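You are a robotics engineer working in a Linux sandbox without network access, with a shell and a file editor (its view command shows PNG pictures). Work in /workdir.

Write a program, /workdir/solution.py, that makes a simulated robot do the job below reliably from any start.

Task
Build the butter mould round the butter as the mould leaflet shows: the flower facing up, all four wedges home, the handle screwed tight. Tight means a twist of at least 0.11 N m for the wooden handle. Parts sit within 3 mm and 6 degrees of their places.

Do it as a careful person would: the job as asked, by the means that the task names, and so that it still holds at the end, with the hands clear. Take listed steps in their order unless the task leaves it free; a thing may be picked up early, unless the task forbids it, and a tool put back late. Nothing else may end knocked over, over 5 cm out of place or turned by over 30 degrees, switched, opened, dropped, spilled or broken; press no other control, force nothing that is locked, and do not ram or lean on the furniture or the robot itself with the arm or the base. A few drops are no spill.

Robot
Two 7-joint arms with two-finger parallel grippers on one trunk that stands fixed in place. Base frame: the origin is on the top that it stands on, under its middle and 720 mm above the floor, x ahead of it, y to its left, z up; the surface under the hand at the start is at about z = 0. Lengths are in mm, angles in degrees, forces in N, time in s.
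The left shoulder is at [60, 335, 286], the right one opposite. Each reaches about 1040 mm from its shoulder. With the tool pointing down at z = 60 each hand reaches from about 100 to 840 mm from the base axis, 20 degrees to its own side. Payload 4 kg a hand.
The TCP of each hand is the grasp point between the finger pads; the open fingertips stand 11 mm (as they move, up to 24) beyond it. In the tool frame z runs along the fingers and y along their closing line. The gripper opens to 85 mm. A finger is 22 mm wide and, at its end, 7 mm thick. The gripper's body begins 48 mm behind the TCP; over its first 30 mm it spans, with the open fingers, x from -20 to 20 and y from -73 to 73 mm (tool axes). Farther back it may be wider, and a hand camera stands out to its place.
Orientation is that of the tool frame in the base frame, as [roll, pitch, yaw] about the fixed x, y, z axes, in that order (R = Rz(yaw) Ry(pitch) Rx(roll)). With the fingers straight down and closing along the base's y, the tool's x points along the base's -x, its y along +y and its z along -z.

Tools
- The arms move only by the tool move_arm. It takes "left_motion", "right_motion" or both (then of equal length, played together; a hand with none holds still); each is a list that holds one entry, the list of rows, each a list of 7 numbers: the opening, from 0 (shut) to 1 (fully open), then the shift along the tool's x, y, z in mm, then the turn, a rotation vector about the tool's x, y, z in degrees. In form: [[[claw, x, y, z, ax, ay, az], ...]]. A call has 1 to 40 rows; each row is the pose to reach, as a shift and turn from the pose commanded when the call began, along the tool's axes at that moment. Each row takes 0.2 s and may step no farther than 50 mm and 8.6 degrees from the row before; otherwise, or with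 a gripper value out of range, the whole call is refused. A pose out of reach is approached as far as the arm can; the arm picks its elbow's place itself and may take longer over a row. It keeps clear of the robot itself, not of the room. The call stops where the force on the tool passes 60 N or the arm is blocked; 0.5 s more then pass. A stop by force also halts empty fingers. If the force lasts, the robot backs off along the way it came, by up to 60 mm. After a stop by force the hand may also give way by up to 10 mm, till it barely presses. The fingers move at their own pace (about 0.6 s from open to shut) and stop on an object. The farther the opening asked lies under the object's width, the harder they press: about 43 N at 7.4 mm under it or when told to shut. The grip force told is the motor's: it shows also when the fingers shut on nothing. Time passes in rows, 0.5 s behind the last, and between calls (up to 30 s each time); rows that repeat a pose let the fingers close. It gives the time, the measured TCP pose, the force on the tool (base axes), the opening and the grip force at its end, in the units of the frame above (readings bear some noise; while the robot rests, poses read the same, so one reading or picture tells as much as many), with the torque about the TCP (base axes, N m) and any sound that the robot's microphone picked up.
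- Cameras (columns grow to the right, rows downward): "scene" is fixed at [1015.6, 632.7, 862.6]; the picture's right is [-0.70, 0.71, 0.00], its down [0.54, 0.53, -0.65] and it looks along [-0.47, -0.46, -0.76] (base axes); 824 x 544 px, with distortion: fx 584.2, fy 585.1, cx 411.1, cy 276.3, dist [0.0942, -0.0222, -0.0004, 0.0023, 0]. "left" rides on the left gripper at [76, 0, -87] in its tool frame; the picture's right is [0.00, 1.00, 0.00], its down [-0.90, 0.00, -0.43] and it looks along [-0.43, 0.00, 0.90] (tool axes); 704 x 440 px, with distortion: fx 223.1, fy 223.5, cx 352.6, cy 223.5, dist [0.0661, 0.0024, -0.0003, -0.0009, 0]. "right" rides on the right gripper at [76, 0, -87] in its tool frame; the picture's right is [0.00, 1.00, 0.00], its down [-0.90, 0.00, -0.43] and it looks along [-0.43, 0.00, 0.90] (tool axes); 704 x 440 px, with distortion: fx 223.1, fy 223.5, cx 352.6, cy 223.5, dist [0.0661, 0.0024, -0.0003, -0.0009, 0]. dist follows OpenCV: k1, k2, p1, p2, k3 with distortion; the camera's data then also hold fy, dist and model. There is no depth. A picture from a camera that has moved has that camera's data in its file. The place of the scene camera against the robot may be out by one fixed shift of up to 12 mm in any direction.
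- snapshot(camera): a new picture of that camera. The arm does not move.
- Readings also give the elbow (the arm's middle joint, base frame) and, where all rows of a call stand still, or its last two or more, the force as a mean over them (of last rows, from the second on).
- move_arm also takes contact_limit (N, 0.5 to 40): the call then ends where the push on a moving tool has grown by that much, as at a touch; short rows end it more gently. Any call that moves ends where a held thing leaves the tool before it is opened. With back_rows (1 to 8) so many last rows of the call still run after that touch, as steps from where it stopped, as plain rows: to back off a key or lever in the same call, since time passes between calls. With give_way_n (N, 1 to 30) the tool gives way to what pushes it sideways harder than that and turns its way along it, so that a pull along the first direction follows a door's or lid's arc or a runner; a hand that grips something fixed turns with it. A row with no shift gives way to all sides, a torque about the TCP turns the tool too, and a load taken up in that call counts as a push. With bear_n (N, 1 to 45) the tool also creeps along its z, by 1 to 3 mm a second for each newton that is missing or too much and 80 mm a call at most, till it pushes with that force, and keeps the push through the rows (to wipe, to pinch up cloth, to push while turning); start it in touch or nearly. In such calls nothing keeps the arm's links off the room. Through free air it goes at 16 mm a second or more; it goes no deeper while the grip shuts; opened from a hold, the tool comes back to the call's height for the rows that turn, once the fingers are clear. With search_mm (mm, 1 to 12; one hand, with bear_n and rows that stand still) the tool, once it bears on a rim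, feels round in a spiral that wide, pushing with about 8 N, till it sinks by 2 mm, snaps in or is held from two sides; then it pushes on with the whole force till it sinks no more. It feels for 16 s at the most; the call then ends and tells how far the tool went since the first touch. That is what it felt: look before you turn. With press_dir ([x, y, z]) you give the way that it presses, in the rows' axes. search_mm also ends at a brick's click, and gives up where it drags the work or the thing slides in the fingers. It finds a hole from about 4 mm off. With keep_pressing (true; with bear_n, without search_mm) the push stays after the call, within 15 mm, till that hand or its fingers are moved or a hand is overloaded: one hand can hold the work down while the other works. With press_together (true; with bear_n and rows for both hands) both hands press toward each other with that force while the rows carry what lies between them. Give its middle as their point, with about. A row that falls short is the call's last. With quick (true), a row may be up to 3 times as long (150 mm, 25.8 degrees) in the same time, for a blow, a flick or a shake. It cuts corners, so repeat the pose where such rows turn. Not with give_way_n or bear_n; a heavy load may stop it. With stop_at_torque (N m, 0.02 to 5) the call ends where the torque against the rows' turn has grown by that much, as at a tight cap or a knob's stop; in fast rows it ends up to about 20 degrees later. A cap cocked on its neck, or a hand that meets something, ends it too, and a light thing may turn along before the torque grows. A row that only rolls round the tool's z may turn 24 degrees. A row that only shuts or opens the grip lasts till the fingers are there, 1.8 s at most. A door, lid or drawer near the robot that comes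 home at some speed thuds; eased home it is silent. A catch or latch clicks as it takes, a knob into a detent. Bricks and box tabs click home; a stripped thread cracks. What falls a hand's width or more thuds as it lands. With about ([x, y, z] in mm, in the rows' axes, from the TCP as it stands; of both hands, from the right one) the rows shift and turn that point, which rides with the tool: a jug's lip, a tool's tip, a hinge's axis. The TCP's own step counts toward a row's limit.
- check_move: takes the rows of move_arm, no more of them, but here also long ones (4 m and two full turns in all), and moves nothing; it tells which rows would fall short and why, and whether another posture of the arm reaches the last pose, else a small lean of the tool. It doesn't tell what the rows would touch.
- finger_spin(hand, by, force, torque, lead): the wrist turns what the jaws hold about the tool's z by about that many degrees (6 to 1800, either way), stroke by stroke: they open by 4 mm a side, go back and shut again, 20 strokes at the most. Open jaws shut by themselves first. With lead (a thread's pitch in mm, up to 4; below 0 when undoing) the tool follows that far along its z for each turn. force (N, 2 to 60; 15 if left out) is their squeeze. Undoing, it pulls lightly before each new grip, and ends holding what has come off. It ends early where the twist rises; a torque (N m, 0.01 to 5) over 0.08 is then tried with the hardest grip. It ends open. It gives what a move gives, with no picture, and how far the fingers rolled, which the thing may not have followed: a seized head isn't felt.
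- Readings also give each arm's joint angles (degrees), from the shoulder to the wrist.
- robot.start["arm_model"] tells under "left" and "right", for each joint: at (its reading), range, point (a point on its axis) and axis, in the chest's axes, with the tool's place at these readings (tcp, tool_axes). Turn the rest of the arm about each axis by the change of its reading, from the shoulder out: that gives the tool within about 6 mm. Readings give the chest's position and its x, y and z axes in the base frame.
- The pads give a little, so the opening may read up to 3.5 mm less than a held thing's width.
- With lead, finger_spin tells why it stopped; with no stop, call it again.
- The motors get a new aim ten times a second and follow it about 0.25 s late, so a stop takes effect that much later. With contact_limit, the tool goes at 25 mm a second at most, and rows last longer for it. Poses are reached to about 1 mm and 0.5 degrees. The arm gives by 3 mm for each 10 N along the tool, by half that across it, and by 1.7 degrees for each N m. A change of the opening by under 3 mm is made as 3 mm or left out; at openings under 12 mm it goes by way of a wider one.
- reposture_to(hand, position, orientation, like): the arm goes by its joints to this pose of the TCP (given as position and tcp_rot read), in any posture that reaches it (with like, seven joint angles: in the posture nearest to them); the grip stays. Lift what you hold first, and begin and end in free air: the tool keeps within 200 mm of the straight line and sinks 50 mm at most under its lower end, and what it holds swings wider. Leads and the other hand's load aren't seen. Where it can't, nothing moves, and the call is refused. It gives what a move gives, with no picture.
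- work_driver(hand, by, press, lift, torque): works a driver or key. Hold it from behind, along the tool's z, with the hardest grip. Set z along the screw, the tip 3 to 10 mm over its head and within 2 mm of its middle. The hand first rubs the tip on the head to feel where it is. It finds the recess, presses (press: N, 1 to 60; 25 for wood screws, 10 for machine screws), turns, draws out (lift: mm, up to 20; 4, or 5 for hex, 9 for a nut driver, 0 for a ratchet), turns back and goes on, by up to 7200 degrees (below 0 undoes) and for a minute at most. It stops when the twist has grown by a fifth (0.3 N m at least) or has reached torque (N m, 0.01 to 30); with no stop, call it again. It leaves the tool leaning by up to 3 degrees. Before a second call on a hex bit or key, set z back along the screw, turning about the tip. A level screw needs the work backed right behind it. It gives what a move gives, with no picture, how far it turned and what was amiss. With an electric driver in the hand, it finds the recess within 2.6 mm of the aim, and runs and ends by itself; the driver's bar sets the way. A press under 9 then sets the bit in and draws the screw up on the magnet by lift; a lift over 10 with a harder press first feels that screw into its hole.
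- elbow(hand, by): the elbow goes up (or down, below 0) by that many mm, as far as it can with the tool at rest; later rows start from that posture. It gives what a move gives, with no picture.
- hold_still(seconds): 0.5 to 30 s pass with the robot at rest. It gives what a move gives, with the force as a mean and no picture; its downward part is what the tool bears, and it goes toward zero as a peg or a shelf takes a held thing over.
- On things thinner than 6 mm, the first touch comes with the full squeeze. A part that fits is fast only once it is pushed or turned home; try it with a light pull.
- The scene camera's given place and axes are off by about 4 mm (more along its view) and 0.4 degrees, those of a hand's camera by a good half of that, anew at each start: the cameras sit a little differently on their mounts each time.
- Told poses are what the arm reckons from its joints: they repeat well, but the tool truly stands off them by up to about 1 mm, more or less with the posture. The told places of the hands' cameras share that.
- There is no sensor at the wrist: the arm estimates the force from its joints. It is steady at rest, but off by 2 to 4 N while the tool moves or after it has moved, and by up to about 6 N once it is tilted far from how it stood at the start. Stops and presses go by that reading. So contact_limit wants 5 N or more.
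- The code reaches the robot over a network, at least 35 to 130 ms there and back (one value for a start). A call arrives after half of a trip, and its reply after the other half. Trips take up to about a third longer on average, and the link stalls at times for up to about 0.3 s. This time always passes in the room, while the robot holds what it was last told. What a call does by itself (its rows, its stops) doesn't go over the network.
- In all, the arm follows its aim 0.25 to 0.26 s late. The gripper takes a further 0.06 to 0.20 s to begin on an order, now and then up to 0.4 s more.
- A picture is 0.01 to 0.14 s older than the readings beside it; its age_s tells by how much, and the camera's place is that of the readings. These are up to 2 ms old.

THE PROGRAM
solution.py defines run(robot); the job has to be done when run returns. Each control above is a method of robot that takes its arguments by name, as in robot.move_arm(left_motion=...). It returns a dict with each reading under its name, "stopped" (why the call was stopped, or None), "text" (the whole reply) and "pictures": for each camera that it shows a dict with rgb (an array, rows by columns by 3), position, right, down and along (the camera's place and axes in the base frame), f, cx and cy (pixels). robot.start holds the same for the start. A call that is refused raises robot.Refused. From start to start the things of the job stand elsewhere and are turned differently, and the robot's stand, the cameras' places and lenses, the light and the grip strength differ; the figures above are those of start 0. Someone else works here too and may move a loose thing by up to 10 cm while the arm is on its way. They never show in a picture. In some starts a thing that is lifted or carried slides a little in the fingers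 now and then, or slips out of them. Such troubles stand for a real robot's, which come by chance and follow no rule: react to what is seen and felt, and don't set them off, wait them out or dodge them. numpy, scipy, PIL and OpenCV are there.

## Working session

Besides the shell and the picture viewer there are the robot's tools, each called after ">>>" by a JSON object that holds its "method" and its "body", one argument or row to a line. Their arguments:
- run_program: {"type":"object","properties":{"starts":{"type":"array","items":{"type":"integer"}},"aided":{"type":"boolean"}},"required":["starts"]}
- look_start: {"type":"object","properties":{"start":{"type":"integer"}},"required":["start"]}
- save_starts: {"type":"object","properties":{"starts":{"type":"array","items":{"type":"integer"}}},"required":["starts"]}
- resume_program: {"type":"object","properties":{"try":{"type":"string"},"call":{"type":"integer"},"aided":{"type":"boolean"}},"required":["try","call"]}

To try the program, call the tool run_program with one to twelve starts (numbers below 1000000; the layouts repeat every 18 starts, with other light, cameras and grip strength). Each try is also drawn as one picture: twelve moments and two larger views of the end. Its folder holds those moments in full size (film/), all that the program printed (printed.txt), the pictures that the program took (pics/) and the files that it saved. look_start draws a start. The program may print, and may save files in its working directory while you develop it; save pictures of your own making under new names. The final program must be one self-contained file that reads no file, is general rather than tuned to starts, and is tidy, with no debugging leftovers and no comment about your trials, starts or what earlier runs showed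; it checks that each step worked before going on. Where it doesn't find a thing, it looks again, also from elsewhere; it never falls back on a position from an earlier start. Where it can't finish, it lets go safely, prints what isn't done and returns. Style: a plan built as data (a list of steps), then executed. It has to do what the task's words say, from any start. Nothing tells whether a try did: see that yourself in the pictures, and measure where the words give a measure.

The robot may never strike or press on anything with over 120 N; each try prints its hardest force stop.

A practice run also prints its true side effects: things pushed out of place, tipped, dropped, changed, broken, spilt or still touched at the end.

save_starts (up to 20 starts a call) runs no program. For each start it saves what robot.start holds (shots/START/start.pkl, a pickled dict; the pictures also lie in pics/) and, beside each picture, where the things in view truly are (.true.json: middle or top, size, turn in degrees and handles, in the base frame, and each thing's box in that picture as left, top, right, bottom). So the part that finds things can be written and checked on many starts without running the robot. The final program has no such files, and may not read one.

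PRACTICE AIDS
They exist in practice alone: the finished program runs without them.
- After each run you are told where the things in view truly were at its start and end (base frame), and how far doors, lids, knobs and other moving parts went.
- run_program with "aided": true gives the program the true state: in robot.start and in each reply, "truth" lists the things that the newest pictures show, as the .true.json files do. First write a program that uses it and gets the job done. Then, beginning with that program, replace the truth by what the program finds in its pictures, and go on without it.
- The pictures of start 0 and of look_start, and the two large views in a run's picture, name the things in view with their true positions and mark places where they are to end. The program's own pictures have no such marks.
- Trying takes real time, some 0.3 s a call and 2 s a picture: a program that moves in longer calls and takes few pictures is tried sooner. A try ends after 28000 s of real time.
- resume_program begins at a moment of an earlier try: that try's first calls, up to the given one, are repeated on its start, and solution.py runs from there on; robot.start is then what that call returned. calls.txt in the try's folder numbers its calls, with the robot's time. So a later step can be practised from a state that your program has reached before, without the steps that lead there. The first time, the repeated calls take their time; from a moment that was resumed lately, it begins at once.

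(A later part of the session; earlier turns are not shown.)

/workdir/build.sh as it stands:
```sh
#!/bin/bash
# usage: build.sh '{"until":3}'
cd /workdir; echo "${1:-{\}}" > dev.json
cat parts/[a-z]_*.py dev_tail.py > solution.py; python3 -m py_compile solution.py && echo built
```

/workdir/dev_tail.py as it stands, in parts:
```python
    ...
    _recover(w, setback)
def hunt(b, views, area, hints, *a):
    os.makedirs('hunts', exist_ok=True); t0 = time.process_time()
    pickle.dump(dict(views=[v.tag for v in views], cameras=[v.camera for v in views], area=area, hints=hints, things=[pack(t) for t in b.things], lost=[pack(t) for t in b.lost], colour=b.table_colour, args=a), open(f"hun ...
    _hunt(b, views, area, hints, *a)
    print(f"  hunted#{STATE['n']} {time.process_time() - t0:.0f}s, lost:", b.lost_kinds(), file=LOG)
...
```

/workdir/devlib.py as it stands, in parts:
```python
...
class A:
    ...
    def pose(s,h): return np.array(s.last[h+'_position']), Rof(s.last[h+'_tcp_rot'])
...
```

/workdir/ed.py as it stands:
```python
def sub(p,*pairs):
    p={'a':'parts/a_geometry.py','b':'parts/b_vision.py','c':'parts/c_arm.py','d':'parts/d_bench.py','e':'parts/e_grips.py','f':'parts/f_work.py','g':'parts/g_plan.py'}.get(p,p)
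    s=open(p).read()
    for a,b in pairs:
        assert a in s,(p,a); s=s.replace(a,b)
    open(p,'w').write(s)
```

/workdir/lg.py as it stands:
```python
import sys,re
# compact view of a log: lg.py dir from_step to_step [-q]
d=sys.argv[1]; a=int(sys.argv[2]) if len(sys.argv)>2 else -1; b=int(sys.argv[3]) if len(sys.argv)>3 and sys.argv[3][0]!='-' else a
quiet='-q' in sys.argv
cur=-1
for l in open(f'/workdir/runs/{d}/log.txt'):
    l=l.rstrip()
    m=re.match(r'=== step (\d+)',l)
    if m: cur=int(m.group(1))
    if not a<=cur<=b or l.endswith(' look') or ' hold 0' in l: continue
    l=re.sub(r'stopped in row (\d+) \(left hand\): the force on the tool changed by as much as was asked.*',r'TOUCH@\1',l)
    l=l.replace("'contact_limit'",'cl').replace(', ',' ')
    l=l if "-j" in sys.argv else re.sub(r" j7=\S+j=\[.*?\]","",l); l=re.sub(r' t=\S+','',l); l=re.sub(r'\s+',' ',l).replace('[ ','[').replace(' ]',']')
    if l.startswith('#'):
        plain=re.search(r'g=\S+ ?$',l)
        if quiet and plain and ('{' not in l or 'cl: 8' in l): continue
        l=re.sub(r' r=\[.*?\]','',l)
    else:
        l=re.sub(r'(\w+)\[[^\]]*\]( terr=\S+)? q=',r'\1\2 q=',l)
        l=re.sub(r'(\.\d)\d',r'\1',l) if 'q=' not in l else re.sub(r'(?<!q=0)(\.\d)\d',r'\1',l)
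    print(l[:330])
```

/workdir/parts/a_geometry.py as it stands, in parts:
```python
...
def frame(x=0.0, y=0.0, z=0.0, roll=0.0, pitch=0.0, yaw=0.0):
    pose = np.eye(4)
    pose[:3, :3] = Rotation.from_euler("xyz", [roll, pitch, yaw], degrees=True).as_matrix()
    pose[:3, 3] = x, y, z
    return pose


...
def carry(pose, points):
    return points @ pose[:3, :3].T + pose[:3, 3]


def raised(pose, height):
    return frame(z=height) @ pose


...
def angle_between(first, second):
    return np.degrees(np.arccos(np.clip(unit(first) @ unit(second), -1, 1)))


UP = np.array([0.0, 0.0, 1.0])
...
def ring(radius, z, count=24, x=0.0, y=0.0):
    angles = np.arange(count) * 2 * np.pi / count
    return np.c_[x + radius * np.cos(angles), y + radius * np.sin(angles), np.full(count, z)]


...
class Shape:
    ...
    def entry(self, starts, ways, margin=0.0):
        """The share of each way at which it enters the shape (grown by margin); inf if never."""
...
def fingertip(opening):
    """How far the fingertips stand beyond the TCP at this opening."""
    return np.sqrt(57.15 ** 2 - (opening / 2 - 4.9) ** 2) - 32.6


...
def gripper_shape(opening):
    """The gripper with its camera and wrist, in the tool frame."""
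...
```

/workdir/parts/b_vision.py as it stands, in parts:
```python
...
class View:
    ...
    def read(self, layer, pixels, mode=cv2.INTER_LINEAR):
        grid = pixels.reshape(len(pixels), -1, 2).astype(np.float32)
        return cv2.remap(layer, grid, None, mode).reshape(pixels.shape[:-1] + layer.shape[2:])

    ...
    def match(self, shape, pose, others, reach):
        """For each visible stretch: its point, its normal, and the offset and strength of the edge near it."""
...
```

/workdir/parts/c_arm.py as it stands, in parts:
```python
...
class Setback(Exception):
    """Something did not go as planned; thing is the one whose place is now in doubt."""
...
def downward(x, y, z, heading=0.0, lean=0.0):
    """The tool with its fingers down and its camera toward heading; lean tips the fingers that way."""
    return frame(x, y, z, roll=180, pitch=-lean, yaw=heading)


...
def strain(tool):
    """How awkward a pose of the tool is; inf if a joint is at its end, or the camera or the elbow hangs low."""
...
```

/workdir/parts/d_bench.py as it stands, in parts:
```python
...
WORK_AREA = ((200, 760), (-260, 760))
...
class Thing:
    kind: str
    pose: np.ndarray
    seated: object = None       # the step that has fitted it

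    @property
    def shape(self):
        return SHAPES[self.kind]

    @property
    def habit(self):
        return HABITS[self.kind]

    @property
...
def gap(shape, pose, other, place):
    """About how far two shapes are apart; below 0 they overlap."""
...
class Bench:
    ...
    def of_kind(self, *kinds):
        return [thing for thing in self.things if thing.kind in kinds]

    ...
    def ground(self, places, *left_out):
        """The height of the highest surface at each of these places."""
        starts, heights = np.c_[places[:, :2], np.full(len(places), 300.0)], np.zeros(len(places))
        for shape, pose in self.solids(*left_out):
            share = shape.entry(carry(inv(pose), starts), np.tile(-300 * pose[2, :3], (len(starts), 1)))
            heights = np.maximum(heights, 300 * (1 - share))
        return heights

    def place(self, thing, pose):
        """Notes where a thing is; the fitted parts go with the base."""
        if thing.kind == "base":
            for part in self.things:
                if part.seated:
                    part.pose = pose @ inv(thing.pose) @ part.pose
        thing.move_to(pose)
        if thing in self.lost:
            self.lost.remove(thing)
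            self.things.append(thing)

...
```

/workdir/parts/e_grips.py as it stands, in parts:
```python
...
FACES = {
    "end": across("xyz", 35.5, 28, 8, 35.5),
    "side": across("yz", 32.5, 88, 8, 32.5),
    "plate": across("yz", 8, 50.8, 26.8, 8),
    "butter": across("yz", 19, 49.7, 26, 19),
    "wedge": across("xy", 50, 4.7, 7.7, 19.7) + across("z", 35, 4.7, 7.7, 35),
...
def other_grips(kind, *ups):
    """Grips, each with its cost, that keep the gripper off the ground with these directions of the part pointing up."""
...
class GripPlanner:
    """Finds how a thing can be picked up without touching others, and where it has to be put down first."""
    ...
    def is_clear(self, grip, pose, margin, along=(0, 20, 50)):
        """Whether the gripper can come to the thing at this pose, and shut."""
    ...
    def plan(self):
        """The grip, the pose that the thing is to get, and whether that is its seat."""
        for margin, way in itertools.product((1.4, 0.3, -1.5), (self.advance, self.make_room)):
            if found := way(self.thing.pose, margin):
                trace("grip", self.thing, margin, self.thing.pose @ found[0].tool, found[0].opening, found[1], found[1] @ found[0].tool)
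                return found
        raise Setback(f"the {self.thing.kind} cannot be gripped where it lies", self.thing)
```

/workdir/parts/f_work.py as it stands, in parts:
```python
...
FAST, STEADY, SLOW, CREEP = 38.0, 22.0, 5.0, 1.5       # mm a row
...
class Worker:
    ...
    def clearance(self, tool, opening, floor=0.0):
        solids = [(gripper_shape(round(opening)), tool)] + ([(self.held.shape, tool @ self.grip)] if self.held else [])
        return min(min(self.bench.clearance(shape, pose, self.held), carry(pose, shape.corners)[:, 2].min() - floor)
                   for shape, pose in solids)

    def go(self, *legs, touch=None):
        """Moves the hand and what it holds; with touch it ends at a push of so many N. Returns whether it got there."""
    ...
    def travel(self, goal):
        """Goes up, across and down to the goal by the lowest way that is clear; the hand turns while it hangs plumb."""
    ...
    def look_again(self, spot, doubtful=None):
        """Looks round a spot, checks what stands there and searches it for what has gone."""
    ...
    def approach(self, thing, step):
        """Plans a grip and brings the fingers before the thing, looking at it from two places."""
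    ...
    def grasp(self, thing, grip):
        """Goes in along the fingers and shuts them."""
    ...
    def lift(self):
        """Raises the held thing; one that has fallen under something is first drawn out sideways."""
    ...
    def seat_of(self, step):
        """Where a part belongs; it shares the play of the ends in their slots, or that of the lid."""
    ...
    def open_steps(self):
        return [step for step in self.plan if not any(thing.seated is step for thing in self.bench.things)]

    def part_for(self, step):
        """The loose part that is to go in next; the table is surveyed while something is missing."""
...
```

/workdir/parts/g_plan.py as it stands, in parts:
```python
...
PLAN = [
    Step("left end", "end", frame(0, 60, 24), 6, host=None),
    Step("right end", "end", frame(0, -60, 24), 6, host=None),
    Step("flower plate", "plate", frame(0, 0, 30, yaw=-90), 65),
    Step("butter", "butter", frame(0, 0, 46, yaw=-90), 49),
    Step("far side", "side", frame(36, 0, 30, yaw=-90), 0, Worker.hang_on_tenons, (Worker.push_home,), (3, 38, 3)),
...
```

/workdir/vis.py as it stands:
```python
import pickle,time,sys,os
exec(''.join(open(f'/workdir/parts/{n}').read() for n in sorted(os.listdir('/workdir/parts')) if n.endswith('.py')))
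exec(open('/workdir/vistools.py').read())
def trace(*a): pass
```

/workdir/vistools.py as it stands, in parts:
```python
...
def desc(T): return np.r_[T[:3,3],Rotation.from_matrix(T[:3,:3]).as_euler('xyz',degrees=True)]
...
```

View /workdir/v/h.png

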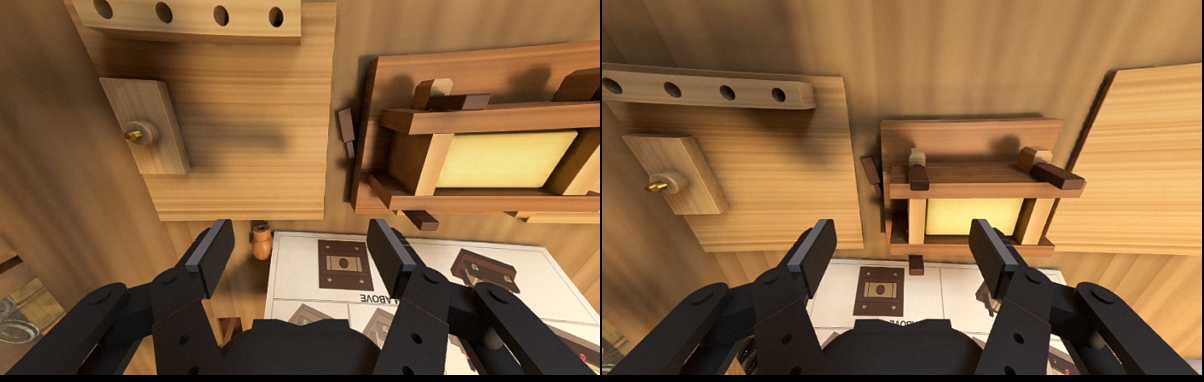

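```bash
cd /workdir && cat parts/a_geometry.py | sed -n 60,232p; cat t12.py; cat t10.py | head -30
```

```text
    return np.degrees(np.arctan2(vector[1], vector[0]))


def angle_between(first, second):
    return np.degrees(np.arccos(np.clip(unit(first) @ unit(second), -1, 1)))


UP = np.array([0.0, 0.0, 1.0])
HALF_TURN = frame(yaw=180)


# ---------------------------------------------------------------- shapes

def box(xs, ys, zs):
    return np.array(list(itertools.product(xs, ys, zs)), float)


def both(half):
    return (-half, half)


def ring(radius, z, count=24, x=0.0, y=0.0):
    angles = np.arange(count) * 2 * np.pi / count
    return np.c_[x + radius * np.cos(angles), y + radius * np.sin(angles), np.full(count, z)]


def lathe(*profile):
    return np.vstack([ring(radius, z) for radius, z in profile])


def rounded_box(half_x, half_y, height, radius):
    ball = np.vstack([ring(radius * np.cos(a), radius * np.sin(a), 16)
                      for a in np.radians(np.arange(-90, 91, 22.5))]).round(6)
    corners = np.where(ball > 0, [half_x - radius, half_y - radius, height - radius],
                       [radius - half_x, radius - half_y, radius])
    return np.vstack([(corners + ball) * [i, j, 1] for i in (-1, 1) for j in (-1, 1)])


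def rectangle(xs, ys, z):
    return np.array([[xs[0], ys[0], z], [xs[1], ys[0], z], [xs[1], ys[1], z], [xs[0], ys[1], z]], float)


class Shape:
    """Convex pieces with outlines drawn on them, cut into short stretches of edge."""

    def __init__(self, pieces, marks=(), colour=None, spacing=4.0):
        self.colour = colour
        self.pieces, edges = [], []
        for points in pieces:
            hull = ConvexHull(points)
            self.pieces.append(np.unique(hull.equations.round(5), axis=0))
            for i, j in zip(*np.nonzero(hull.neighbors > np.arange(len(hull.neighbors))[:, None])):
                normals = hull.equations[[i, hull.neighbors[i, j]], :3]
                bend = angle_between(*normals)
                if bend > 0.5:
                    edges.append((*points[np.delete(hull.simplices[i], j)], *normals, bend > 50))
        for outline in marks:
            edges += [(a, b, UP, UP, True) for a, b in zip(outline, np.roll(outline, -1, 0))]
        stretches = []
        for a, b, first, second, sharp in edges:
            count = max(1, round(norm(b - a) / spacing))
            stretches += [(a + (b - a) * (k + 0.5) / count, (b - a) / count, first, second, sharp)
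                          for k in range(count) if norm(b - a) > 1.2]
        self.points, self.spans, self.normal_a, self.normal_b, self.sharp = map(np.array, zip(*stretches))
        corners = np.vstack(pieces)
        self.corners = corners[ConvexHull(corners).vertices]
        self.middle = (corners.min(0) + corners.max(0)) / 2
        self.radius = norm(corners - self.middle, axis=1).max()

    def entry(self, starts, ways, margin=0.0):
        """The share of each way at which it enters the shape (grown by margin); inf if never."""
        nearest = np.full(len(starts), np.inf)
        for planes in self.pieces:
            height = starts @ planes[:, :3].T + planes[:, 3] - margin
            rate = ways @ planes[:, :3].T
            crossing = -height / np.where(abs(rate) < 1e-9, 1e-9, rate)
            enters = np.where(rate <= -1e-9, crossing, 0).max(1).clip(0)
            leaves = np.where(rate > -1e-9, crossing, 1).min(1).clip(max=1)
            nearest = np.where(enters < leaves, np.minimum(nearest, enters), nearest)
        return nearest

    def distance(self, points):
        """About how far each point lies outside the shape."""
        return np.min([(points @ p[:, :3].T + p[:, 3]).max(1) for p in self.pieces], axis=0)

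    def outline(self, eye):
        """Indices of the stretches that show as edges from a point in the shape's own frame."""
        ways = eye - self.points
        turning = (ways * self.normal_a).sum(1) * (ways * self.normal_b).sum(1) < 0
        chosen = np.flatnonzero(self.sharp | turning)
        return chosen[np.isinf(self.entry(self.points[chosen], ways[chosen], -0.2))]

    def joined_by(self, parts):
        """This shape with others, each given with its pose, fixed to it."""
        whole, parts = copy.copy(self), [(self, np.eye(4)), *parts]
        whole.pieces = [planes @ inv(pose) for shape, pose in parts for planes in shape.pieces]
        whole.points = np.vstack([carry(pose, shape.points) for shape, pose in parts])
        whole.sharp = np.concatenate([shape.sharp for shape, _ in parts])
        whole.spans, whole.normal_a, whole.normal_b = np.concatenate(
            [np.array([shape.spans, shape.normal_a, shape.normal_b]) @ pose[:3, :3].T for shape, pose in parts], 1)
        return whole


# Colours: redness, yellowness and brightness against the table's, each with its spread.
PALE = ((-0.03, 0.03, 0.25), (0.12, 0.14, 0.45))
RUDDY = ((0.14, 0.13, -0.05), (0.05, 0.16, 0.45))
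DARK = ((0.05, -0.20, -0.72), (0.12, 0.20, 0.28))
YELLOW = ((-0.14, 0.16, 0.42), (0.08, 0.14, 0.35))
ANY = ((0.0, 0.0, 0.0), (9.0, 9.0, 9.0))
WHITE = ((-0.16, -0.28, 0.35), (0.08, 0.09, 0.40))


def flower_marks(z):
    petals = [ring(3.9, z, 8, x, y) for x, y, _ in ring(11.4, 0, 8)]
    leaves = [[(19.7, 0), (31, 3.6), (43, 0), (31, -3.6)],
              [(19.7, 0), (30.3, 13.7), (44, 15.6)], [(19.7, 0), (30.3, -13.7), (44, -15.6)]]
    return [ring(4.5, z, 8), *petals,
            *(np.array([(s * x, y, z) for x, y in leaf]) for leaf in leaves for s in (-1, 1))]


def tenon(s):
    return np.vstack([box((s * 27, s * 63), both(8), (26.5, 50.5)), box((s * 67,), both(5.5), (29, 48))])


def window(x, y):
    return rectangle((x - 9.2, x + 9.2), (19.3, 45.7), y)[:, [0, 2, 1]]


RAIL_HOLES = [(105, y) for y in (-69, -23, 23, 69)]

# Each shape stands on z = 0 as it does in the mould, and is gripped across its y.
SHAPES = {
    "base": Shape([box(both(90), both(100), (0, 30))],
                  [rectangle(both(28.8), (y - 8.8, y + 8.8), 30) for y in both(60)], RUDDY),
    "end": Shape([box(both(28), both(8), (0, 71)), tenon(-1), tenon(1)],
                 [rectangle((x - 5.8, x + 5.8), both(4), 50.5) for x in both(50)], PALE),
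    "side": Shape([box(both(88), both(8), (0, 65))],
                  [window(x, y) for x in both(60) for y in both(8)], RUDDY),
    "plate": Shape([box(both(50.8), both(26.8), (0, 16))], flower_marks(16), PALE),
    "butter": Shape([rounded_box(49.7, 26, 38, 3)], [], YELLOW),
    "lid": Shape([box(both(50.8), both(26.9), (0, 14.6)), lathe((13, 13), (13, 28.3)),
                  lathe((5, 27), (5, 39.8), (3.1, 42.8))], [ring(3.1, 42.8, 8)], PALE),
    "wedge": Shape([box(both(4.7), both(7.7), (30, 69.7)),
                    np.vstack([box(both(4.8), both(3.4), (6, 31)), box(both(1.5), both(3.2), (0,))])],
                   [], DARK, 3.0),
    "handle": Shape([lathe((13, 0), (13, 16.5)),
                     lathe((13, 15.6), (16.9, 24), (17.9, 33), (17.5, 42), (15, 48.5), (6.5, 52))],
                    [ring(5.2, 0, 10), ring(15, 48.5)], RUDDY),
    "rack": Shape([box(both(125), both(125), (0, 10)), box((93, 117), both(90), (9, 42))],
                  [ring(6, 42, 8, x, y) for x, y in RAIL_HOLES], ANY, 8.0),
    "board": Shape([box(both(110), both(125), (0, 10))], [], ANY, 8.0),
    "leaflet": Shape([np.vstack([box((92, 97), both(210), (0,)), box((-49,), both(210), (265,))])], [], WHITE, 12.0),
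}


def fingertip(opening):
    """How far the fingertips stand beyond the TCP at this opening."""
    return np.sqrt(57.15 ** 2 - (opening / 2 - 4.9) ** 2) - 32.6


@functools.cache
def gripper_shape(opening):
    """The gripper with its camera and wrist, in the tool frame."""
    half, tip = opening / 2, fingertip(opening)
    finger = [box(both(11), (half, half + 7), (tip - 37.5, tip)),
              np.vstack([box(both(7.5), (half + 3, half + 11), (tip - 4,)),
                         box(both(7.5), (half + 3, half + 16), (tip - 18, tip - 40))]),
              np.vstack([box(both(13), (half, half + 18), (tip - 36,)), box(both(10), (half + 35,), (tip - 44, tip - 56)),
                         box(both(20), (half,), (tip - 52,)), box(both(20), (6,), (-75,)),
                         box(both(14), (68,), (-62, -78))])]
    body = [lathe((22, -48), (41, -70), (41, -100)), lathe((57, -97), (57, -330)),
            box((40, 104), both(26), (-125, -96)), box((0, 90), both(48), (-200, -140))]
    return Shape([piece * [1, s, 1] for piece in finger for s in (-1, 1)] + body, spacing=7.0)
# planner: fallen parts lying in the open, with the mould built up to that step
exec(open('vis.py').read())
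def trace(tag,*a):
    if tag=='grip': print(f' [{a[0].posture} m={a[1]:.1f} o={a[3]:.0f} lean {angle_between(a[2][:3,2],-UP):.0f}>{angle_between(a[5][:3,2],-UP):.0f} to {a[4][:3,3].round()} {time.process_time()-t0:.0f}s]',end='',flush=True)
s=int(sys.argv[1]); rng=np.random.default_rng(s)
class R: start=pickle.load(open(f'shots/{s}/start.pkl','rb'))
w=Worker(R,PLAN); b=w.bench; b.things=[Thing(k,p) for k,p in pickle.load(open(f'v/things{s}.pkl','rb'))]; b.lost=[]; w.base,=b.of_kind('base')
for i,step in enumerate(PLAN):
    th=w.part_for(step)
    if str(i) in sys.argv[2:]:
        for posture in th.habit.fallen:
            P=list(b.free_places(th,frame(yaw=rng.uniform(0,360))@resting(th.shape,*posture)))
            th.move_to(P[rng.integers(len(P))]); print(step.kind,th.middle.round(),end='')
            for _ in range(5):
                t0=time.process_time()
                try: g,place,seat=GripPlanner(b,th,w.seat_of(step)).plan()
                except Setback as e: print(' FAIL',round(time.process_time()-t0),end=''); break
                th.move_to(place)
                if seat: break
            print()
    th.pose=w.seat_of(step); th.seated=step
exec(open('vis.py').read())
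def trace(tag,*a):
    if tag=='grip' and (a[0].kind=='handle' or a[1]<1.4 or angle_between(a[2][:3,2],-UP)>20): print(f'   {a[0].kind[:4]} m={a[1]:.1f} o={a[3]:.0f} lean={angle_between(a[2][:3,2],-UP):.0f}->{angle_between(a[5][:3,2],-UP):.0f} wr={wrist_angle(a[2]):.0f}->{wrist_angle(a[5]):.0f} at {a[0].middle.round()} to {desc(a[4]).round()} {time.process_time()-t0:.0f}s')
for s in map(int,sys.argv[1:]):
    class R: start=pickle.load(open(f'shots/{s}/start.pkl','rb'))
    w=Worker(R,PLAN); b=w.bench; b.things=[Thing(k,p) for k,p in pickle.load(open(f'v/things{s}.pkl','rb'))]; b.lost=[]; w.base,=b.of_kind('base')
    print(s)
    for step in PLAN:
        th=w.part_for(step)
        for _ in range(4):
            t0=time.process_time()
            g,place,seat=GripPlanner(b,th,w.seat_of(step)).plan()
            th.move_to(place)
            if seat: th.pose=w.seat_of(step); th.seated=step; break
```

```bash
cd /workdir && cat vis.py | head -40; nproc; cat > t13.py <<'E'
exec(open('vis.py').read())
def trace(tag,*a):
    if tag=='grip': print(f' [{a[0].posture} m={a[1]:.1f} o={a[3]:.0f} lean {angle_between(a[2][:3,2],-UP):.0f}>{angle_between(a[5][:3,2],-UP):.0f} to {a[4][:3,3].round()}]',flush=True)
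def load(path,s=0):
    d=pickle.load(open(path,'rb'))
    class R: start=pickle.load(open(f'shots/{s}/start.pkl','rb'))
    w=Worker(R,PLAN); un=lambda t: Thing(**dict(t, seated=None if t['seated'] is None else PLAN[t['seated']]))
    w.bench.things=[un(t) for t in d['things']]; w.bench.lost=[un(t) for t in d['lost']]; w.base,=w.bench.of_kind('base'); w.bench.table_colour=d['colour']
    return w
if __name__=='__main__':
    w=load('runs/030_start13/state274.pkl'); step=w.open_steps()[0]; th=w.part_for(step); print(step.name, th.pose.round(2))
    g=GripPlanner(w.bench,th,w.seat_of(step))
    opts=other_grips('wedge',tuple(th.pose[2,:3].round(2)))
    print(len(opts))
    costs=sorted(((c+strain(th.pose@o.tool),c,o) for c,o in opts),key=lambda e:e[0]); print(sum(c[0]<np.inf for c in costs))
    for m in (1.4,0.3,-1.5):
        ok=[(i,round(c,1),o.width,o.room,round(angle_between((th.pose@o.tool)[:3,2],-UP))) for i,(c,_,o) in enumerate(costs) if c<np.inf and g.is_clear(o,th.pose,m)]
        print(m,len(ok),ok[:6])
E
time python3 t13.py
```

```text
import pickle,time,sys,os
exec(''.join(open(f'/workdir/parts/{n}').read() for n in sorted(os.listdir('/workdir/parts')) if n.endswith('.py')))
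exec(open('/workdir/vistools.py').read())
def trace(*a): pass
2
near right wedge [[  0.     0.27   0.96 476.54]
 [ -0.    -0.96   0.27 304.92]
 [  1.    -0.    -0.     4.82]
 [  0.     0.     0.     1.  ]]
1748
900
1.4 0 []
0.3 0 []
-1.5 0 []
real	0m26.605s
user	0m48.314s
sys	0m3.961s
```

```bash
cd /workdir && python3 - <<'E'
import glob,re
for f in sorted(glob.glob('runs/0[123]*/log.txt')):
    L=open(f).read().split('\n'); step=''
    for i,l in enumerate(L):
        if l.startswith('=== step'): step=l.split('(')[0][9:]
        if 'left the tool' in l and ' move ' in l and not 'w=50.5 g=0.0' in l:
            m=re.match(r'#(\d+) t=(\S+) move (\d+).*?p=\[(.*?)\].*w=(\S+).*row (\d+)',l)
            prev=[x for x in L[i-6:i] if x.startswith('#') and ' move ' in x][-2:]
            pp=[re.match(r'#(\d+) t=(\S+) move (\d+).*?p=\[(.*?)\]',x).groups() for x in prev]
            nxt=next((x for x in L[i:] if 'found:' in x),'')
            print(f[5:-8],step,'row',m[6],'/',m[3],'at',m[4],'dt %.1f'%(float(m[2])-float(pp[-1][1])),'from',pp[-1][3],'(%s)'%pp[-1][2],'->',re.sub(r'\.\d+','',re.sub(r'\s+',' ',nxt.split('terr')[0][9:])))
E
```

```text
010_start3  row 1 / 1 at 512.9, 461.3, 39.0 dt 1.7 from 512.8, 461.3, 39.1 (1) -> 
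010_start3  row 1 / 1 at 513.0, 461.1, 38.8 dt 1.6 from 513.0, 461.1, 38.8 (1) -> 
010_start3  row 1 / 1 at 512.9, 461.0, 38.6 dt 1.7 from 513.0, 461.0, 38.7 (1) -> 
010_start3  row 1 / 1 at 513.0, 460.9, 38.5 dt 1.5 from 512.9, 460.9, 38.5 (1) -> 
013_start4 3 butter  row 22 / 23 at 500.0, 198.6, 137.5 dt 5.0 from 521.6, 458.9, 49.3 (4) -> 
013_start5 6 wedge  row 12 / 19 at 567.8, 293.6, 195.9 dt 2.9 from 622.7, 396.1, 127.0 (6) -> 
015_start1 9 near right wedge  row 2 / 2 at 450.8 390.5 60.5 dt 1.7 from 453.6 389.7 44.5 (4) -> 
019_start7 3 butter  row 12 / 20 at 499.7 341.6 136.3 dt 3.1 from 499.4 462.7 51.3 (4) -> butter[501 387 9 -0 -0 -22] 
021_start10 1 right end  row 6 / 18 at 424.4 -44.1 127.4 dt 1.7 from 413.9 -70.3 88.4 (4) -> end[414 -69 10 -0 -0 -84] 
021_start12 3 butter  row 17 / 20 at 501.7 234.5 146.2 dt 4.1 from 517.1 465.1 51.8 (4) -> 
021_start9 11 handle  row 1 / 1 at 457.4 534.4 81.0 dt 0.7 from 457.5 534.3 81.1 (18) -> handle[435 522 9 0 0 0. ] 
030_start13 2 flower plate  row 5 / 20 at 517.5 380.5 122.3 dt 1.8 from 517.2 380.3 46.8 (4) -> plate[517 379 10 0 -0 0] 
030_start13 9 near right wedge  row 16 / 29 at 542.9 362.1 190.8 dt 3.6 from 614.6 534.3 103.2 (4) -> wedge[ 476 304 5 -46 -89 -117] 
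030_start14 3 butter  row 9 / 20 at 513.3 403.1 129.6 dt 2.7 from 517.2 464.3 50.8 (4) -> butter[519 450 10 0 0 -4] 
030_start14 10 lid  row 9 / 26 at 517.1 538.6 176.7 dt 2.6 from 517.9 550.0 63.9 (4) -> lid[515 548 10 0. -0 -0] 
030_start14 10 lid  row 10 / 26 at 513.2 505.9 175.7 dt 3.0 from 514.8 548.8 64.1 (4) -> lid[510 545 10 -0 -0 5] 
030_start14 10 lid  row 5 / 26 at 510.1 545.4 144.2 dt 1.9 from 511.0 545.1 64.2 (4) -> lid[510 547 11. -0 -0 7] 
```

```bash
cd /workdir && python3 - <<'E'
from ed import sub
sub('d',
('''    seated: object = None       # the step that has fitted it
''','''    seated: object = None       # the step that has fitted it
    misses: int = 0             # how often the fingers have failed to take it since it was last moved
'''),
('''    def place(self, thing, pose):''','''    def crowding(self, thing, pose):
        """How much stands round a thing at this pose, or how unevenly it rests; what is near and high counts the most."""
        middle, ways = carry(pose, thing.shape.middle), ring(1, 0, 16)
        reaches = ((carry(pose, thing.shape.corners) - middle) @ ways.T).max(0) + np.c_[[0, 8, 20, 35, 55, 75]]
        heights = self.ground((middle + reaches[..., None] * ways).reshape(-1, 3), thing).reshape(reaches.shape)
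        heights -= self.ground(middle[None], thing)
        return abs(heights[0]).mean() + (heights - 0.6 * (reaches - reaches[0])).clip(0).mean(1).sum()

    def place(self, thing, pose):'''))
sub('e',
('''        """The grip, the pose that the thing is to get, and whether that is its seat."""''',
 '''        """The grip, the pose that the thing is to get, and whether that is its seat; None if there is no grip."""'''),
('''        raise Setback(f"the {self.thing.kind} cannot be gripped where it lies", self.thing)
''','''
    def ways_out(self):
        """Shifts along the ground that bring the thing to where it lies freer, the best first."""
        bench, thing, shifts = self.bench, self.thing, []
        afloat = raised(thing.pose, 2)
        least = min(bench.clearance(thing.shape, afloat, thing), 1) - 1.5
        for way in ring(10, 0, 24):
            for count in range(1, 15):
                pose = frame(*count * way) @ afloat
                inside = all(low + 60 < c < high - 40 for c, (low, high) in zip(thing.middle + count * way, WORK_AREA))
                if not inside or bench.clearance(thing.shape, pose, thing) < least:
                    break
                if count > 1:
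                    shifts.append((bench.crowding(thing, pose) + count / 3, count * way))
        return [shift for _, shift in sorted(shifts, key=lambda entry: entry[0])]

    def drag(self):
        """The poses between which the shut fingers, pressed on the thing's top, can draw it out of a tight spot."""
        bench, thing, gripper = self.bench, self.thing, gripper_shape(0)
        spots = (thing.pose @ FACES[thing.kind][0][0])[:3, 3] + np.vstack([np.zeros(3), ring(12, 0, 8), ring(24, 0, 8)])
        tops = np.min([bench.ground(spots + offset) for offset in ring(3, 0, 4)], 0)
        spots[:, 2] = bench.ground(spots)
        starts = [downward(*spot, heading, lean) @ frame(11 * np.sign(lean), 0, -fingertip(0))
                  for spot in spots[tops > bench.ground(spots, thing) + 4][:5]
                  for heading, lean in itertools.product(range(0, 360, 15), (0, 15, -15, 30, -30, 45))]

        def is_open(tool):
            return strain(tool) < np.inf and bench.clearance(gripper, raised(tool, -2), thing) > 2

        starts = sorted((start for start in starts if is_open(start) and is_open(raised(start, 30))
                         and gap(gripper, start, thing.shape, thing.pose) > -2), key=strain)
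        for shift, start in itertools.product(self.ways_out()[:60], starts[:25]):
            if all(is_open(frame(*share * shift) @ start) for share in np.linspace(1, 0, 9)):
                trace("drag", thing, start, shift)
                return start, frame(*shift) @ start
        raise Setback(f"the {thing.kind} cannot be gripped where it lies", thing)
'''))
E
cat > t14.py <<'E'
__name__='x'
exec(open('t13.py').read())
def trace(tag,*a):
    if tag=='drag': print(tag, desc(a[1]), a[2].round())
w=load('runs/030_start13/state274.pkl'); step=w.open_steps()[0]; th=w.part_for(step)
g=GripPlanner(w.bench,th,w.seat_of(step)); t0=time.time()
print(w.bench.crowding(th,th.pose),[s.round() for s in g.ways_out()[:5]],time.time()-t0); g.drag(); print(time.time()-t0)
print(downward(0,0,0,0,30).round(2))
E
python3 t14.py
```

```text
79.59352280774996 [array([140.,   0.,   0.]), array([130.,   0.,   0.]), array([120.,   0.,   0.]), array([110.,   0.,   0.]), array([100.,   0.,   0.])] 0.10917901992797852
drag [534.24 327.53  34.5  180.   -45.   -75.  ] [140.   0.   0.]
3.163992404937744
[[ 0.87 -0.    0.5   0.  ]
 [ 0.   -1.   -0.    0.  ]
 [ 0.5   0.   -0.87  0.  ]
 [ 0.    0.    0.    1.  ]]
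```

```bash
cd /workdir && python3 - <<'E'
from ed import sub
sub('f',
('''        for _ in range(6):
            grip, place, is_seat = self.approach(thing, step)
            self.taken_from = thing.pose
            self.grasp(thing, grip)
            self.lift()
''','''        for _ in range(8):
            plan = thing.misses < 2 and self.approach(thing, step)
            if not plan:
                self.draw_out(thing, step)
                continue
            (grip, place, is_seat), self.taken_from = plan, thing.pose
            thing.misses += 1
            self.grasp(thing, grip)
            thing.misses = 0
            self.lift()
'''),
('''            grip, *rest = GripPlanner(self.bench, thing, self.seat_of(step)).plan()
            tool, self.hand.opening = thing.pose @ grip.tool, grip.opening
''','''            plan = GripPlanner(self.bench, thing, self.seat_of(step)).plan()
            if not plan:
                return None
            grip = plan[0]
            tool, self.hand.opening = thing.pose @ grip.tool, grip.opening
'''),
('''        return grip, *rest

''','''        return plan

    def draw_out(self, thing, step):
        """Presses the shut fingers lightly on a thing that they cannot take, and slides it to where it lies freer."""
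        hand, thing.misses = self.hand, 0
        start, end = GripPlanner(self.bench, thing, self.seat_of(step)).drag()
        hand.opening = 0
        self.travel(raised(start, 30))
        self.go((raised(start, 5), SLOW), (raised(start, -1.2 if thing.kind == "butter" else -4), 1), touch=6)
        self.go((raised(end, hand.aim[2, 3] - end[2, 3]), 4), touch=12)
        thing.pose = frame(*(hand.pose - start)[:2, 3]) @ thing.pose
        self.go((raised(hand.aim, 30), 15))
        self.look_again(thing.middle, thing)
        if thing in self.bench.lost:
            raise Setback(f"the {thing.kind} is not where it was")

'''))
E
./build.sh '{"patience":9,"resume":"/workdir/runs/030_start13/state260.pkl"}'; grep -n "resume at call 2[56]" runs/030_start13/log.txt; ls runs/030_start13/state2*
```

```text
built
430:=== step 9 near right wedge (resume at call 259) cpu 96
432:  SETBACK the wedge cannot be gripped where it lies (resume at call 260) cpu 151
runs/030_start13/state201.pkl
runs/030_start13/state219.pkl
runs/030_start13/state237.pkl
runs/030_start13/state247.pkl
runs/030_start13/state259.pkl
runs/030_start13/state260.pkl
runs/030_start13/state273.pkl
runs/030_start13/state274.pkl
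runs/030_start13/state287.pkl
runs/030_start13/state288.pkl
```

```bash
cd /workdir && ./build.sh '{"patience":9,"resume":"/workdir/runs/030_start13/state259.pkl"}'
```

```text
built
```

>>> {"method": "resume_program", "body": {
  "try": "030_start13",
  "call": 259,
  "aided": true
}}

```text
start 13: the program ran to its end; ended at 3541 s after 726 calls; force stops 0; side effects: none; picture: runs/031_start13/film.png
truly, at the start (base frame, mm): mould end middle [474.0, -59.0, 46.0], turned -180.0 degrees; mould side middle [594.0, -58.0, 43.0], turned 90.0 degrees; mould end middle [414.0, -60.0, 46.0], turned -180.0 degrees; mould side middle [534.0, -59.0, 43.0], turned 90.0 degrees; locking wedge middle [615.0, 396.0, 47.0], turned 90.0 degrees; locking wedge middle [615.0, 442.0, 47.0], turned 90.0 degrees; locking wedge middle [615.0, 488.0, 47.0], turned 90.0 degrees; locking wedge middle [615.0, 534.0, 47.0], turned 90.0 degrees; flower plate middle [518.0, 380.0, 18.0], turned 180.0 degrees; cold butter block middle [518.0, 465.0, 29.0], turned 180.0 degrees; mould lid middle [518.0, 550.0, 32.0], turned 180.0 degrees; wooden handle middle [349.0, 436.0, 17.0], turned 92.0 degrees; butter board middle [510.0, 465.0, 21.0], turned 90.0 degrees; mould leaflet middle [253.0, 215.0, 133.0], turned 87.0 degrees; mould wall board middle [509.0, -59.0, 5.0], turned 90.0 degrees; mould base middle [500.0, 200.0, 15.0], turned 90.0 degrees
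truly, at the end (base frame, mm): mould end middle [501.0, 260.0, 60.0], turned -91.0 degrees; mould side middle [464.0, 201.0, 63.0], turned 90.0 degrees; mould end middle [500.0, 140.0, 60.0], turned -90.0 degrees; mould side middle [536.0, 200.0, 63.0], turned 90.0 degrees; locking wedge middle [552.0, 259.0, 80.0], turned 89.0 degrees; locking wedge middle [551.0, 140.0, 80.0], turned 90.0 degrees; locking wedge middle [450.0, 260.0, 80.0], turned 90.0 degrees; locking wedge middle [449.0, 140.0, 80.0], turned -90.0 degrees; mould lid middle [501.0, 200.0, 105.0], turned 89.0 degrees; wooden handle middle [501.0, 200.0, 140.0], turned -4.0 degrees; butter board middle [508.0, 464.0, 21.0], turned 89.0 degrees; mould base middle [500.0, 200.0, 15.0], turned 90.0 degrees; mould leaflet middle [253.0, 213.0, 133.0], turned 86.0 degrees
Setback: the wedge cannot be gripped where it lies.
Setback: the wedge could not be set upright.
Setback: the fingers did not get to the wedge.
Setback: the fingers missed the wedge.
Setback: the wedge could not be set upright.
Setback: the wedge could not be set upright.
Setback: the wedge could not be set upright.
The mould is built.
cpu 2657 calls 985
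```

```bash
cd /workdir && python3 lg.py 031_start13 9 9 -q | cut -c1-190 | grep -v "review\|elbo" | head -50
```

```text
=== step 9 near right wedge (resume at call 260) cpu 1
 drag: wedge[476.6 304.9 5.0 -49.5 -89.9 -114.5] terr=0.5 [534.2 327.7 34.7 180. -45. -75.] [140. 0. 0.]
#262 move 18 {cl: 6} p=[534.4 327.8 34.5] F=[-0.3 0.3 2.4] w=0.0 g=33.4 TOUCH@17
#263 move 37 {cl: 12} p=[674.3 327.7 33.7] F=[-0.2 -1.4 2.6] w=0.0 g=32.9
 found: wedge terr=0.8 q=0.80 l=75 n=248 [477.1 304.7 4.4 -27.3 -89.9 -136.3]
 hunted#273 11s lost: []
 drag: wedge[477.1 304.7 4.4 -25.3 -89.9 -138.3] terr=0.9 [534.6 327.8 34.1 180. -45. -75.] [140. 0. 0.]
#275 move 19 {cl: 6} p=[534.9 327.7 34.7] F=[-1.5 -0.1 2.0] w=0.0 g=33.1 TOUCH@17
#276 move 37 {cl: 12} p=[673.9 328.3 33.9] F=[-1.5 -0.7 1.8] w=0.0 g=31.0
 found: wedge terr=0.5 q=0.79 l=75 n=278 [478.2 304.7 4.9 -6.9 -89.9 -156.8]
 hunted#287 11s lost: []
 drag: wedge[478.2 304.7 4.9 -8.2 -89.9 -155.5] terr=0.5 [535.8 327.7 34.6 180. -45. -75.] [140. 0. 0.]
#289 move 18 {cl: 6} p=[535.8 328.1 34.4] F=[-0.1 1.0 2.4] w=0.0 g=33.1 TOUCH@17
#290 move 38 {cl: 12} p=[675.9 327.2 34.6] F=[-1.0 -1.5 0.2] w=0.0 g=30.6
 found: wedge terr=0.7 q=0.80 l=79 n=248 [479.1 304.1 4.4 -29.9 -90. -133.6]
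 hunted#300 11s lost: []
 drag: wedge[479.1 304.1 4.4 -42.8 -90. -120.7] terr=0.7 [536.6 327.3 34.1 180. -45. -75.] [140. 0. 0.]
#302 move 18 {cl: 6} p=[536.6 327.4 34.8] F=[-1.1 0.8 1.8] w=0.0 g=33.3 TOUCH@16
#303 move 38 {cl: 12} p=[676.3 327.1 34.5] F=[-0.5 -0.4 1.7] w=0.0 g=33.9
 found: wedge terr=0.9 q=0.80 l=78 n=254 [480.3 304.0 4.7 2.6 -89.9 -166.4]
 hunted#313 11s lost: []
 drag: wedge[480.4 304. 4.6 1.9 -89.9 -165.6] terr=0.9 [537.9 327.1 34.4 180. -45. -75.] [140. 0. 0.]
#315 move 19 {cl: 6} p=[537.7 326.6 34.4] F=[0.1 -0.7 2.5] w=0.0 g=33.1 TOUCH@18
#316 move 38 {cl: 12} p=[678.0 327.1 33.8] F=[-1.3 -0.6 1.6] w=0.0 g=32.2
 found: wedge terr=1.4 q=0.77 l=77 n=244 [480.3 303.6 4.4 15.1 -89.9 -178.8]
 hunted#327 11s lost: []
 drag: wedge[480.3 303.6 4.4 15.1 -89.9 -178.8] terr=1.4 [516.3 327.0 34.1 180. -45. -90.] [140. 0. 0.]
#329 move 18 {cl: 6} p=[516.6 326.6 34.4] F=[-0.1 -2.5 2.2] w=0.0 g=32.6 TOUCH@16
#330 move 37 {cl: 12} p=[656.1 327.4 33.5] F=[-0.9 -0.4 1.5] w=0.0 g=32.4
 found: wedge terr=0.8 q=0.76 l=75 n=262 [489.7 302.7 4.7 -35.2 -90. -128.8]
 hunted#340 11s lost: []
 SETBACK the wedge cannot be gripped where it lies (resume at call 341) cpu 446
 found: wedge terr=1.4 q=0.79 l=84 n=265 [490.6 303.3 6.1 -91.9 -84.1 -72.0]
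 hunted#353 11s lost: []
=== step 9 near right wedge (resume at call 354) cpu 458
 drag: wedge[490.6 303.3 6.0 -92.1 -84.3 -71.8] terr=1.4 [531.4 325.3 35.9 180. -45. -120.] [17.3 10. 0.]
#356 move 19 {cl: 6} p=[531.3 325.3 34.6] F=[-1.8 -3.0 5.9] w=0.0 g=32.4
#357 move 8 {cl: 12} p=[548.8 335.3 34.6] F=[-5.0 -4.3 4.3] w=0.0 g=33.1
 found: wedge terr=0.9 q=0.78 l=77 n=232 [505.0 311.0 5.1 -52.5 -89.9 -111.3]
 hunted#367 11s lost: []
 drag: wedge[505.0 311.0 5.1 -52.7 -89.9 -111.1] terr=0.9 [565.1 324.9 34.2 180. 0. 15.] [120. 0. 0.]
#369 move 18 {cl: 6} p=[565.3 325.3 34.0] F=[1.3 0.0 0.7] w=0.0 g=33.0 TOUCH@16
#370 move 32 {cl: 12} p=[685.1 324.8 34.0] F=[-1.0 -0.5 -1.3] w=0.0 g=32.6
 found: wedge terr=1.0 q=0.80 l=73 n=240 [505.0 311.0 5.3 -75.9 -89.9 -87.9]
 hunted#379 11s lost: []
 drag: wedge[505.0 311.0 5.3 -71.8 -89.9 -92.0] terr=1.0 [565.0 324.9 34.3 180. 0. 15.] [120. 0. 0.]
#381 move 18 {cl: 6} p=[565.1 324.4 33.9] F=[0.2 -0.7 -0.3] w=0.0 g=32.6 TOUCH@18
#382 move 32 {cl: 12} p=[685.4 325.1 33.1] F=[0.1 0.4 -1.8] w=0.0 g=34.6
 found: wedge terr=1.1 q=0.82 l=78 n=237 [505.6 310.9 4.9 -38.6 -89.9 -125.1]
 hunted#392 11s lost: []
```

```bash
cd /workdir; python3 lg.py 031_start13 9 9 -q | grep -E "drag:|grip:|SETBACK|found:" | sed -E 's/terr=[0-9.]+//; s/\.[0-9]+//g' | cut -c1-170 | grep -v "found:" | sed -n 10,70p; tail -3 runs/031_start13/log.txt | cut -c1-150
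```

```text
 drag: wedge[505 311 5 -71 -89 -92]  [565 324 34 180. 0. 15.] [120. 0. 0.]
 drag: wedge[505 310 4 -36 -89 -127]  [565 324 34 180. 0. 15.] [120. 0. 0.]
 drag: wedge[508 311 5 -21 -89 -142]  [568 324 34 180. 0. 15.] [120. 0. 0.]
 drag: wedge[508 310 4 -35 -89 -127]  [568 324 34 180. 0. 15.] [120. 0. 0.]
 drag: wedge[509 310 4 -128 -89 -34]  [569 324 33 180. 0. 15.] [120. 0. 0.]
 drag: wedge[509 310 4 -31 -89 -131]  [569 324 33 180. 0. 15.] [120. 0. 0.]
 SETBACK the wedge could not be set upright (resume at call 453) cpu 981
 drag: wedge[509 310 5 -87 -89 -75]  [569 324 34 180. 0. 15.] [120. 0. 0.]
 grip: wedge[510 311 4 -159 -89 -4]  -1 [542 327 20 179 -41 -73] 85 [451 450 14 -163 -90. 0.] [483 466 30 180. -42. -73]
 SETBACK the fingers did not get to the wedge (resume at call 486) cpu 1109
 drag: wedge[510 310 4 -117 -89 -45]  [570 325 33 180. 0. 15.] [120. 0. 0.]
 grip: wedge[511 311 5 -18 -89 -145]  -1 [543 327 21 -179 -37 -74] 85 [451 450 14 -163 -90. 0.] [483 466 30 180. -38. -73]
 SETBACK the fingers missed the wedge (resume at call 521) cpu 1244
 drag: wedge[502 303 5 -15 -89 -145]  [562 319 34 180. 0. 45.] [120. 0. 0.]
 drag: wedge[506 303 5 -95 -86 -65]  [565 319 33 180. 0. 45.] [120. 0. 0.]
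 drag: wedge[508 303. 4 -136 -89 -25]  [567 318 33 180. 0. 45.] [120. 0. 0.]
 drag: wedge[510 302 4 179 -89 19]  [570 318 33 180. 0. 60.] [120. 0. 0.]
 drag: wedge[511 302 4 -152 -89 -8]  [570 318 33 180. 0. 45.] [120. 0. 0.]
 drag: wedge[512 303 4 -151 -89 -9]  [571 319 33 180. 0. 45.] [110. 0. 0.]
 drag: wedge[515 302 4 -153 -89 -8]  [574 318 34. 180. 0. 60.] [110. 0. 0.]
 drag: wedge[516 302 5 -163 -89 2]  [575 318 34 180. 0. 60.] [110. 0. 0.]
 SETBACK the wedge could not be set upright (resume at call 634) cpu 1753
 drag: wedge[518 302 5 -77 -89 -83]  [578 319 34 180. 0. 60.] [110. 0. 0.]
 drag: wedge[519 302 5. -74 -89 -86]  [566 319 34 180. 0. 45.] [110. 0. 0.]
 drag: wedge[519 302 4 -104 -89 -56]  [579 319 33 180. 0. 0.] [110. 0. 0.]
 drag: wedge[522 302 4 -7 -89 -152]  [581 319 33 180. 0. 0.] [100. 0. 0.]
 drag: wedge[524 303 4 -70 -89 -89]  [583 319 33 180. 0. 0.] [100. 0. 0.]
 drag: wedge[526 303 4 -37 -89 -123]  [585 319 33 180. 0. 0.] [100. 0. 0.]
 drag: wedge[526 302 4 -64 -89 -96]  [585 319 33 180. 0. 0.] [100. 0. 0.]
 drag: wedge[528 303 4 -29 -89 -131]  [587 319 34 180. 0. 0.] [100. 0. 0.]
 SETBACK the wedge could not be set upright (resume at call 745) cpu 2197
 drag: wedge[528 303 5 -55 -89 -105]  [588 319 34 180. 0. 0.] [100. 0. 0.]
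 drag: wedge[528 303 4 -25 -89 -135]  [587 319 33 180. 0. 0.] [100. 0. 0.]
 drag: wedge[529 302 5 -73 -89 -86]  [588 319 34 180. 0. 0.] [100. 0. 0.]
 drag: wedge[529 302 5 -150 -89 -9]  [588 319 34 180. 0. 0.] [100. 0. 0.]
 drag: wedge[531 303 4 -119 -89 -40]  [590 319 33 180. 0. 0.] [90. 0. 0.]
 drag: wedge[532 302 5 -76 -89 -83]  [591 319 34 180. 0. 0.] [90. 0. 0.]
 grip: wedge[543 302 4 -97 -89 -63]  -1 [595 320 29 -179 -6. 19] 23 [451 450 14 -163 -90. 0.] [504 465 39 180. -6. 16]
 grip: wedge[451 450 14 -163 -90. 0.]  1 [505 465 37 180. 34. 16] 35 [615 534 12. 0. 0. -90.] [615 511 67 180. -56. 90.]
 SETBACK the wedge could not be set upright (resume at call 857) cpu 2625
 grip: wedge[617 530 12 -2 0 89]  1 [614 530 89 177 0 89] 32 [449 139 45 -0 0 0] [450 139 121 179 0 0]
  review: wedge[550.18 139.44  44.31  -0.04   0.24   0.15] terr=1.2 q=0.69 l=71 n=215 [550.26 140.16  44.62  -0.03   0.25   2.2 ] 
  review: wedge[ 449.96  139.93   44.73    0.05   -0.25 -179.72] terr=1.2 q=0.75 l=54 n=137 [448.87 140.63  44.37   0.03  -0.22 178.69] 
#985 t=3541.2 move 16  p=[479.7 429.7 279.5] r=[179.8 -0.1 -0.2] F=[0.8 -2.1 -0.4] w=85.2 g=0.1 j7=13.2,13,sag=1,j=[-15 18 -2 90 0 72] 
```

```bash
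cd /workdir && python3 - <<'E'
from ed import sub
sub('f',
('''        self.go((raised(start, 5), SLOW), (raised(start, -1.2 if thing.kind == "butter" else -4), 1), touch=6)
        self.go((raised(end, hand.aim[2, 3] - end[2, 3]), 4), touch=12)
''','''        if thing.kind == "butter":
            self.go((raised(start, 5), SLOW), (raised(start, -1.2), 1), touch=5)
        elif not self.go((raised(start, 5), SLOW), (raised(start, -4), 1), touch=6):
            self.go((raised(hand.aim, -2), 1))
        self.go((raised(end, hand.aim[2, 3] - end[2, 3]), 4), touch=14)
'''))
E
./build.sh '{"patience":3,"until":10,"resume":"/workdir/runs/030_start13/state259.pkl"}'; sed -i 's/^def hunt(b, views/_draw = Worker.draw_out\ndef draw(w, *a):\n    STATE["draws"] = STATE.get("draws", 0) + 1\n    if STATE["draws"] > DEV.get("draws", 4): raise Enough\n    _draw(w, *a)\nWorker.draw_out = draw\ndef hunt(b, views/' dev_tail.py; ./build.sh '{"patience":4,"until":10,"resume":"/workdir/runs/030_start13/state259.pkl"}'
```

```text
built
built
```

>>> {"method": "resume_program", "body": {
  "try": "030_start13",
  "call": 259,
  "aided": true
}}

```text
start 13: the program ran to its end; ended at 771 s after 87 calls; force stops 0; side effects: none; picture: runs/032_start13/film.png
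truly, at the start (base frame, mm): mould end middle [474.0, -59.0, 46.0], turned -180.0 degrees; mould side middle [594.0, -58.0, 43.0], turned 90.0 degrees; mould end middle [414.0, -60.0, 46.0], turned -180.0 degrees; mould side middle [534.0, -59.0, 43.0], turned 90.0 degrees; locking wedge middle [615.0, 396.0, 47.0], turned 90.0 degrees; locking wedge middle [615.0, 442.0, 47.0], turned 90.0 degrees; locking wedge middle [615.0, 488.0, 47.0], turned 90.0 degrees; locking wedge middle [615.0, 534.0, 47.0], turned 90.0 degrees; flower plate middle [518.0, 380.0, 18.0], turned 180.0 degrees; cold butter block middle [518.0, 465.0, 29.0], turned 180.0 degrees; mould lid middle [518.0, 550.0, 32.0], turned 180.0 degrees; wooden handle middle [349.0, 436.0, 17.0], turned 92.0 degrees; butter board middle [510.0, 465.0, 21.0], turned 90.0 degrees; mould leaflet middle [253.0, 215.0, 133.0], turned 87.0 degrees; mould wall board middle [509.0, -59.0, 5.0], turned 90.0 degrees; mould base middle [500.0, 200.0, 15.0], turned 90.0 degrees
truly, at the end (base frame, mm): mould end middle [500.0, 260.0, 60.0], turned -90.0 degrees; mould side middle [464.0, 201.0, 63.0], turned 90.0 degrees; mould end middle [501.0, 140.0, 60.0], turned -90.0 degrees; mould side middle [536.0, 199.0, 63.0], turned 90.0 degrees; locking wedge middle [550.0, 260.0, 80.0], turned 89.0 degrees; locking wedge middle [551.0, 140.0, 80.0], turned 91.0 degrees; locking wedge middle [450.0, 260.0, 80.0], turned 90.0 degrees; locking wedge middle [450.0, 139.0, 80.0], turned -90.0 degrees; cold butter block middle [499.0, 199.0, 65.0], turned 90.0 degrees; mould lid middle [518.0, 550.0, 32.0], turned 180.0 degrees; wooden handle middle [349.0, 436.0, 17.0], turned 92.0 degrees; mould base middle [500.0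, 200.0, 15.0], turned 90.0 degrees; mould leaflet middle [253.0, 215.0, 133.0], turned 87.0 degrees; mould wall board middle [509.0, -59.0, 5.0], turned 90.0 degrees; butter board middle [510.0, 465.0, 21.0], turned 90.0 degrees
cpu 233 calls 346
```

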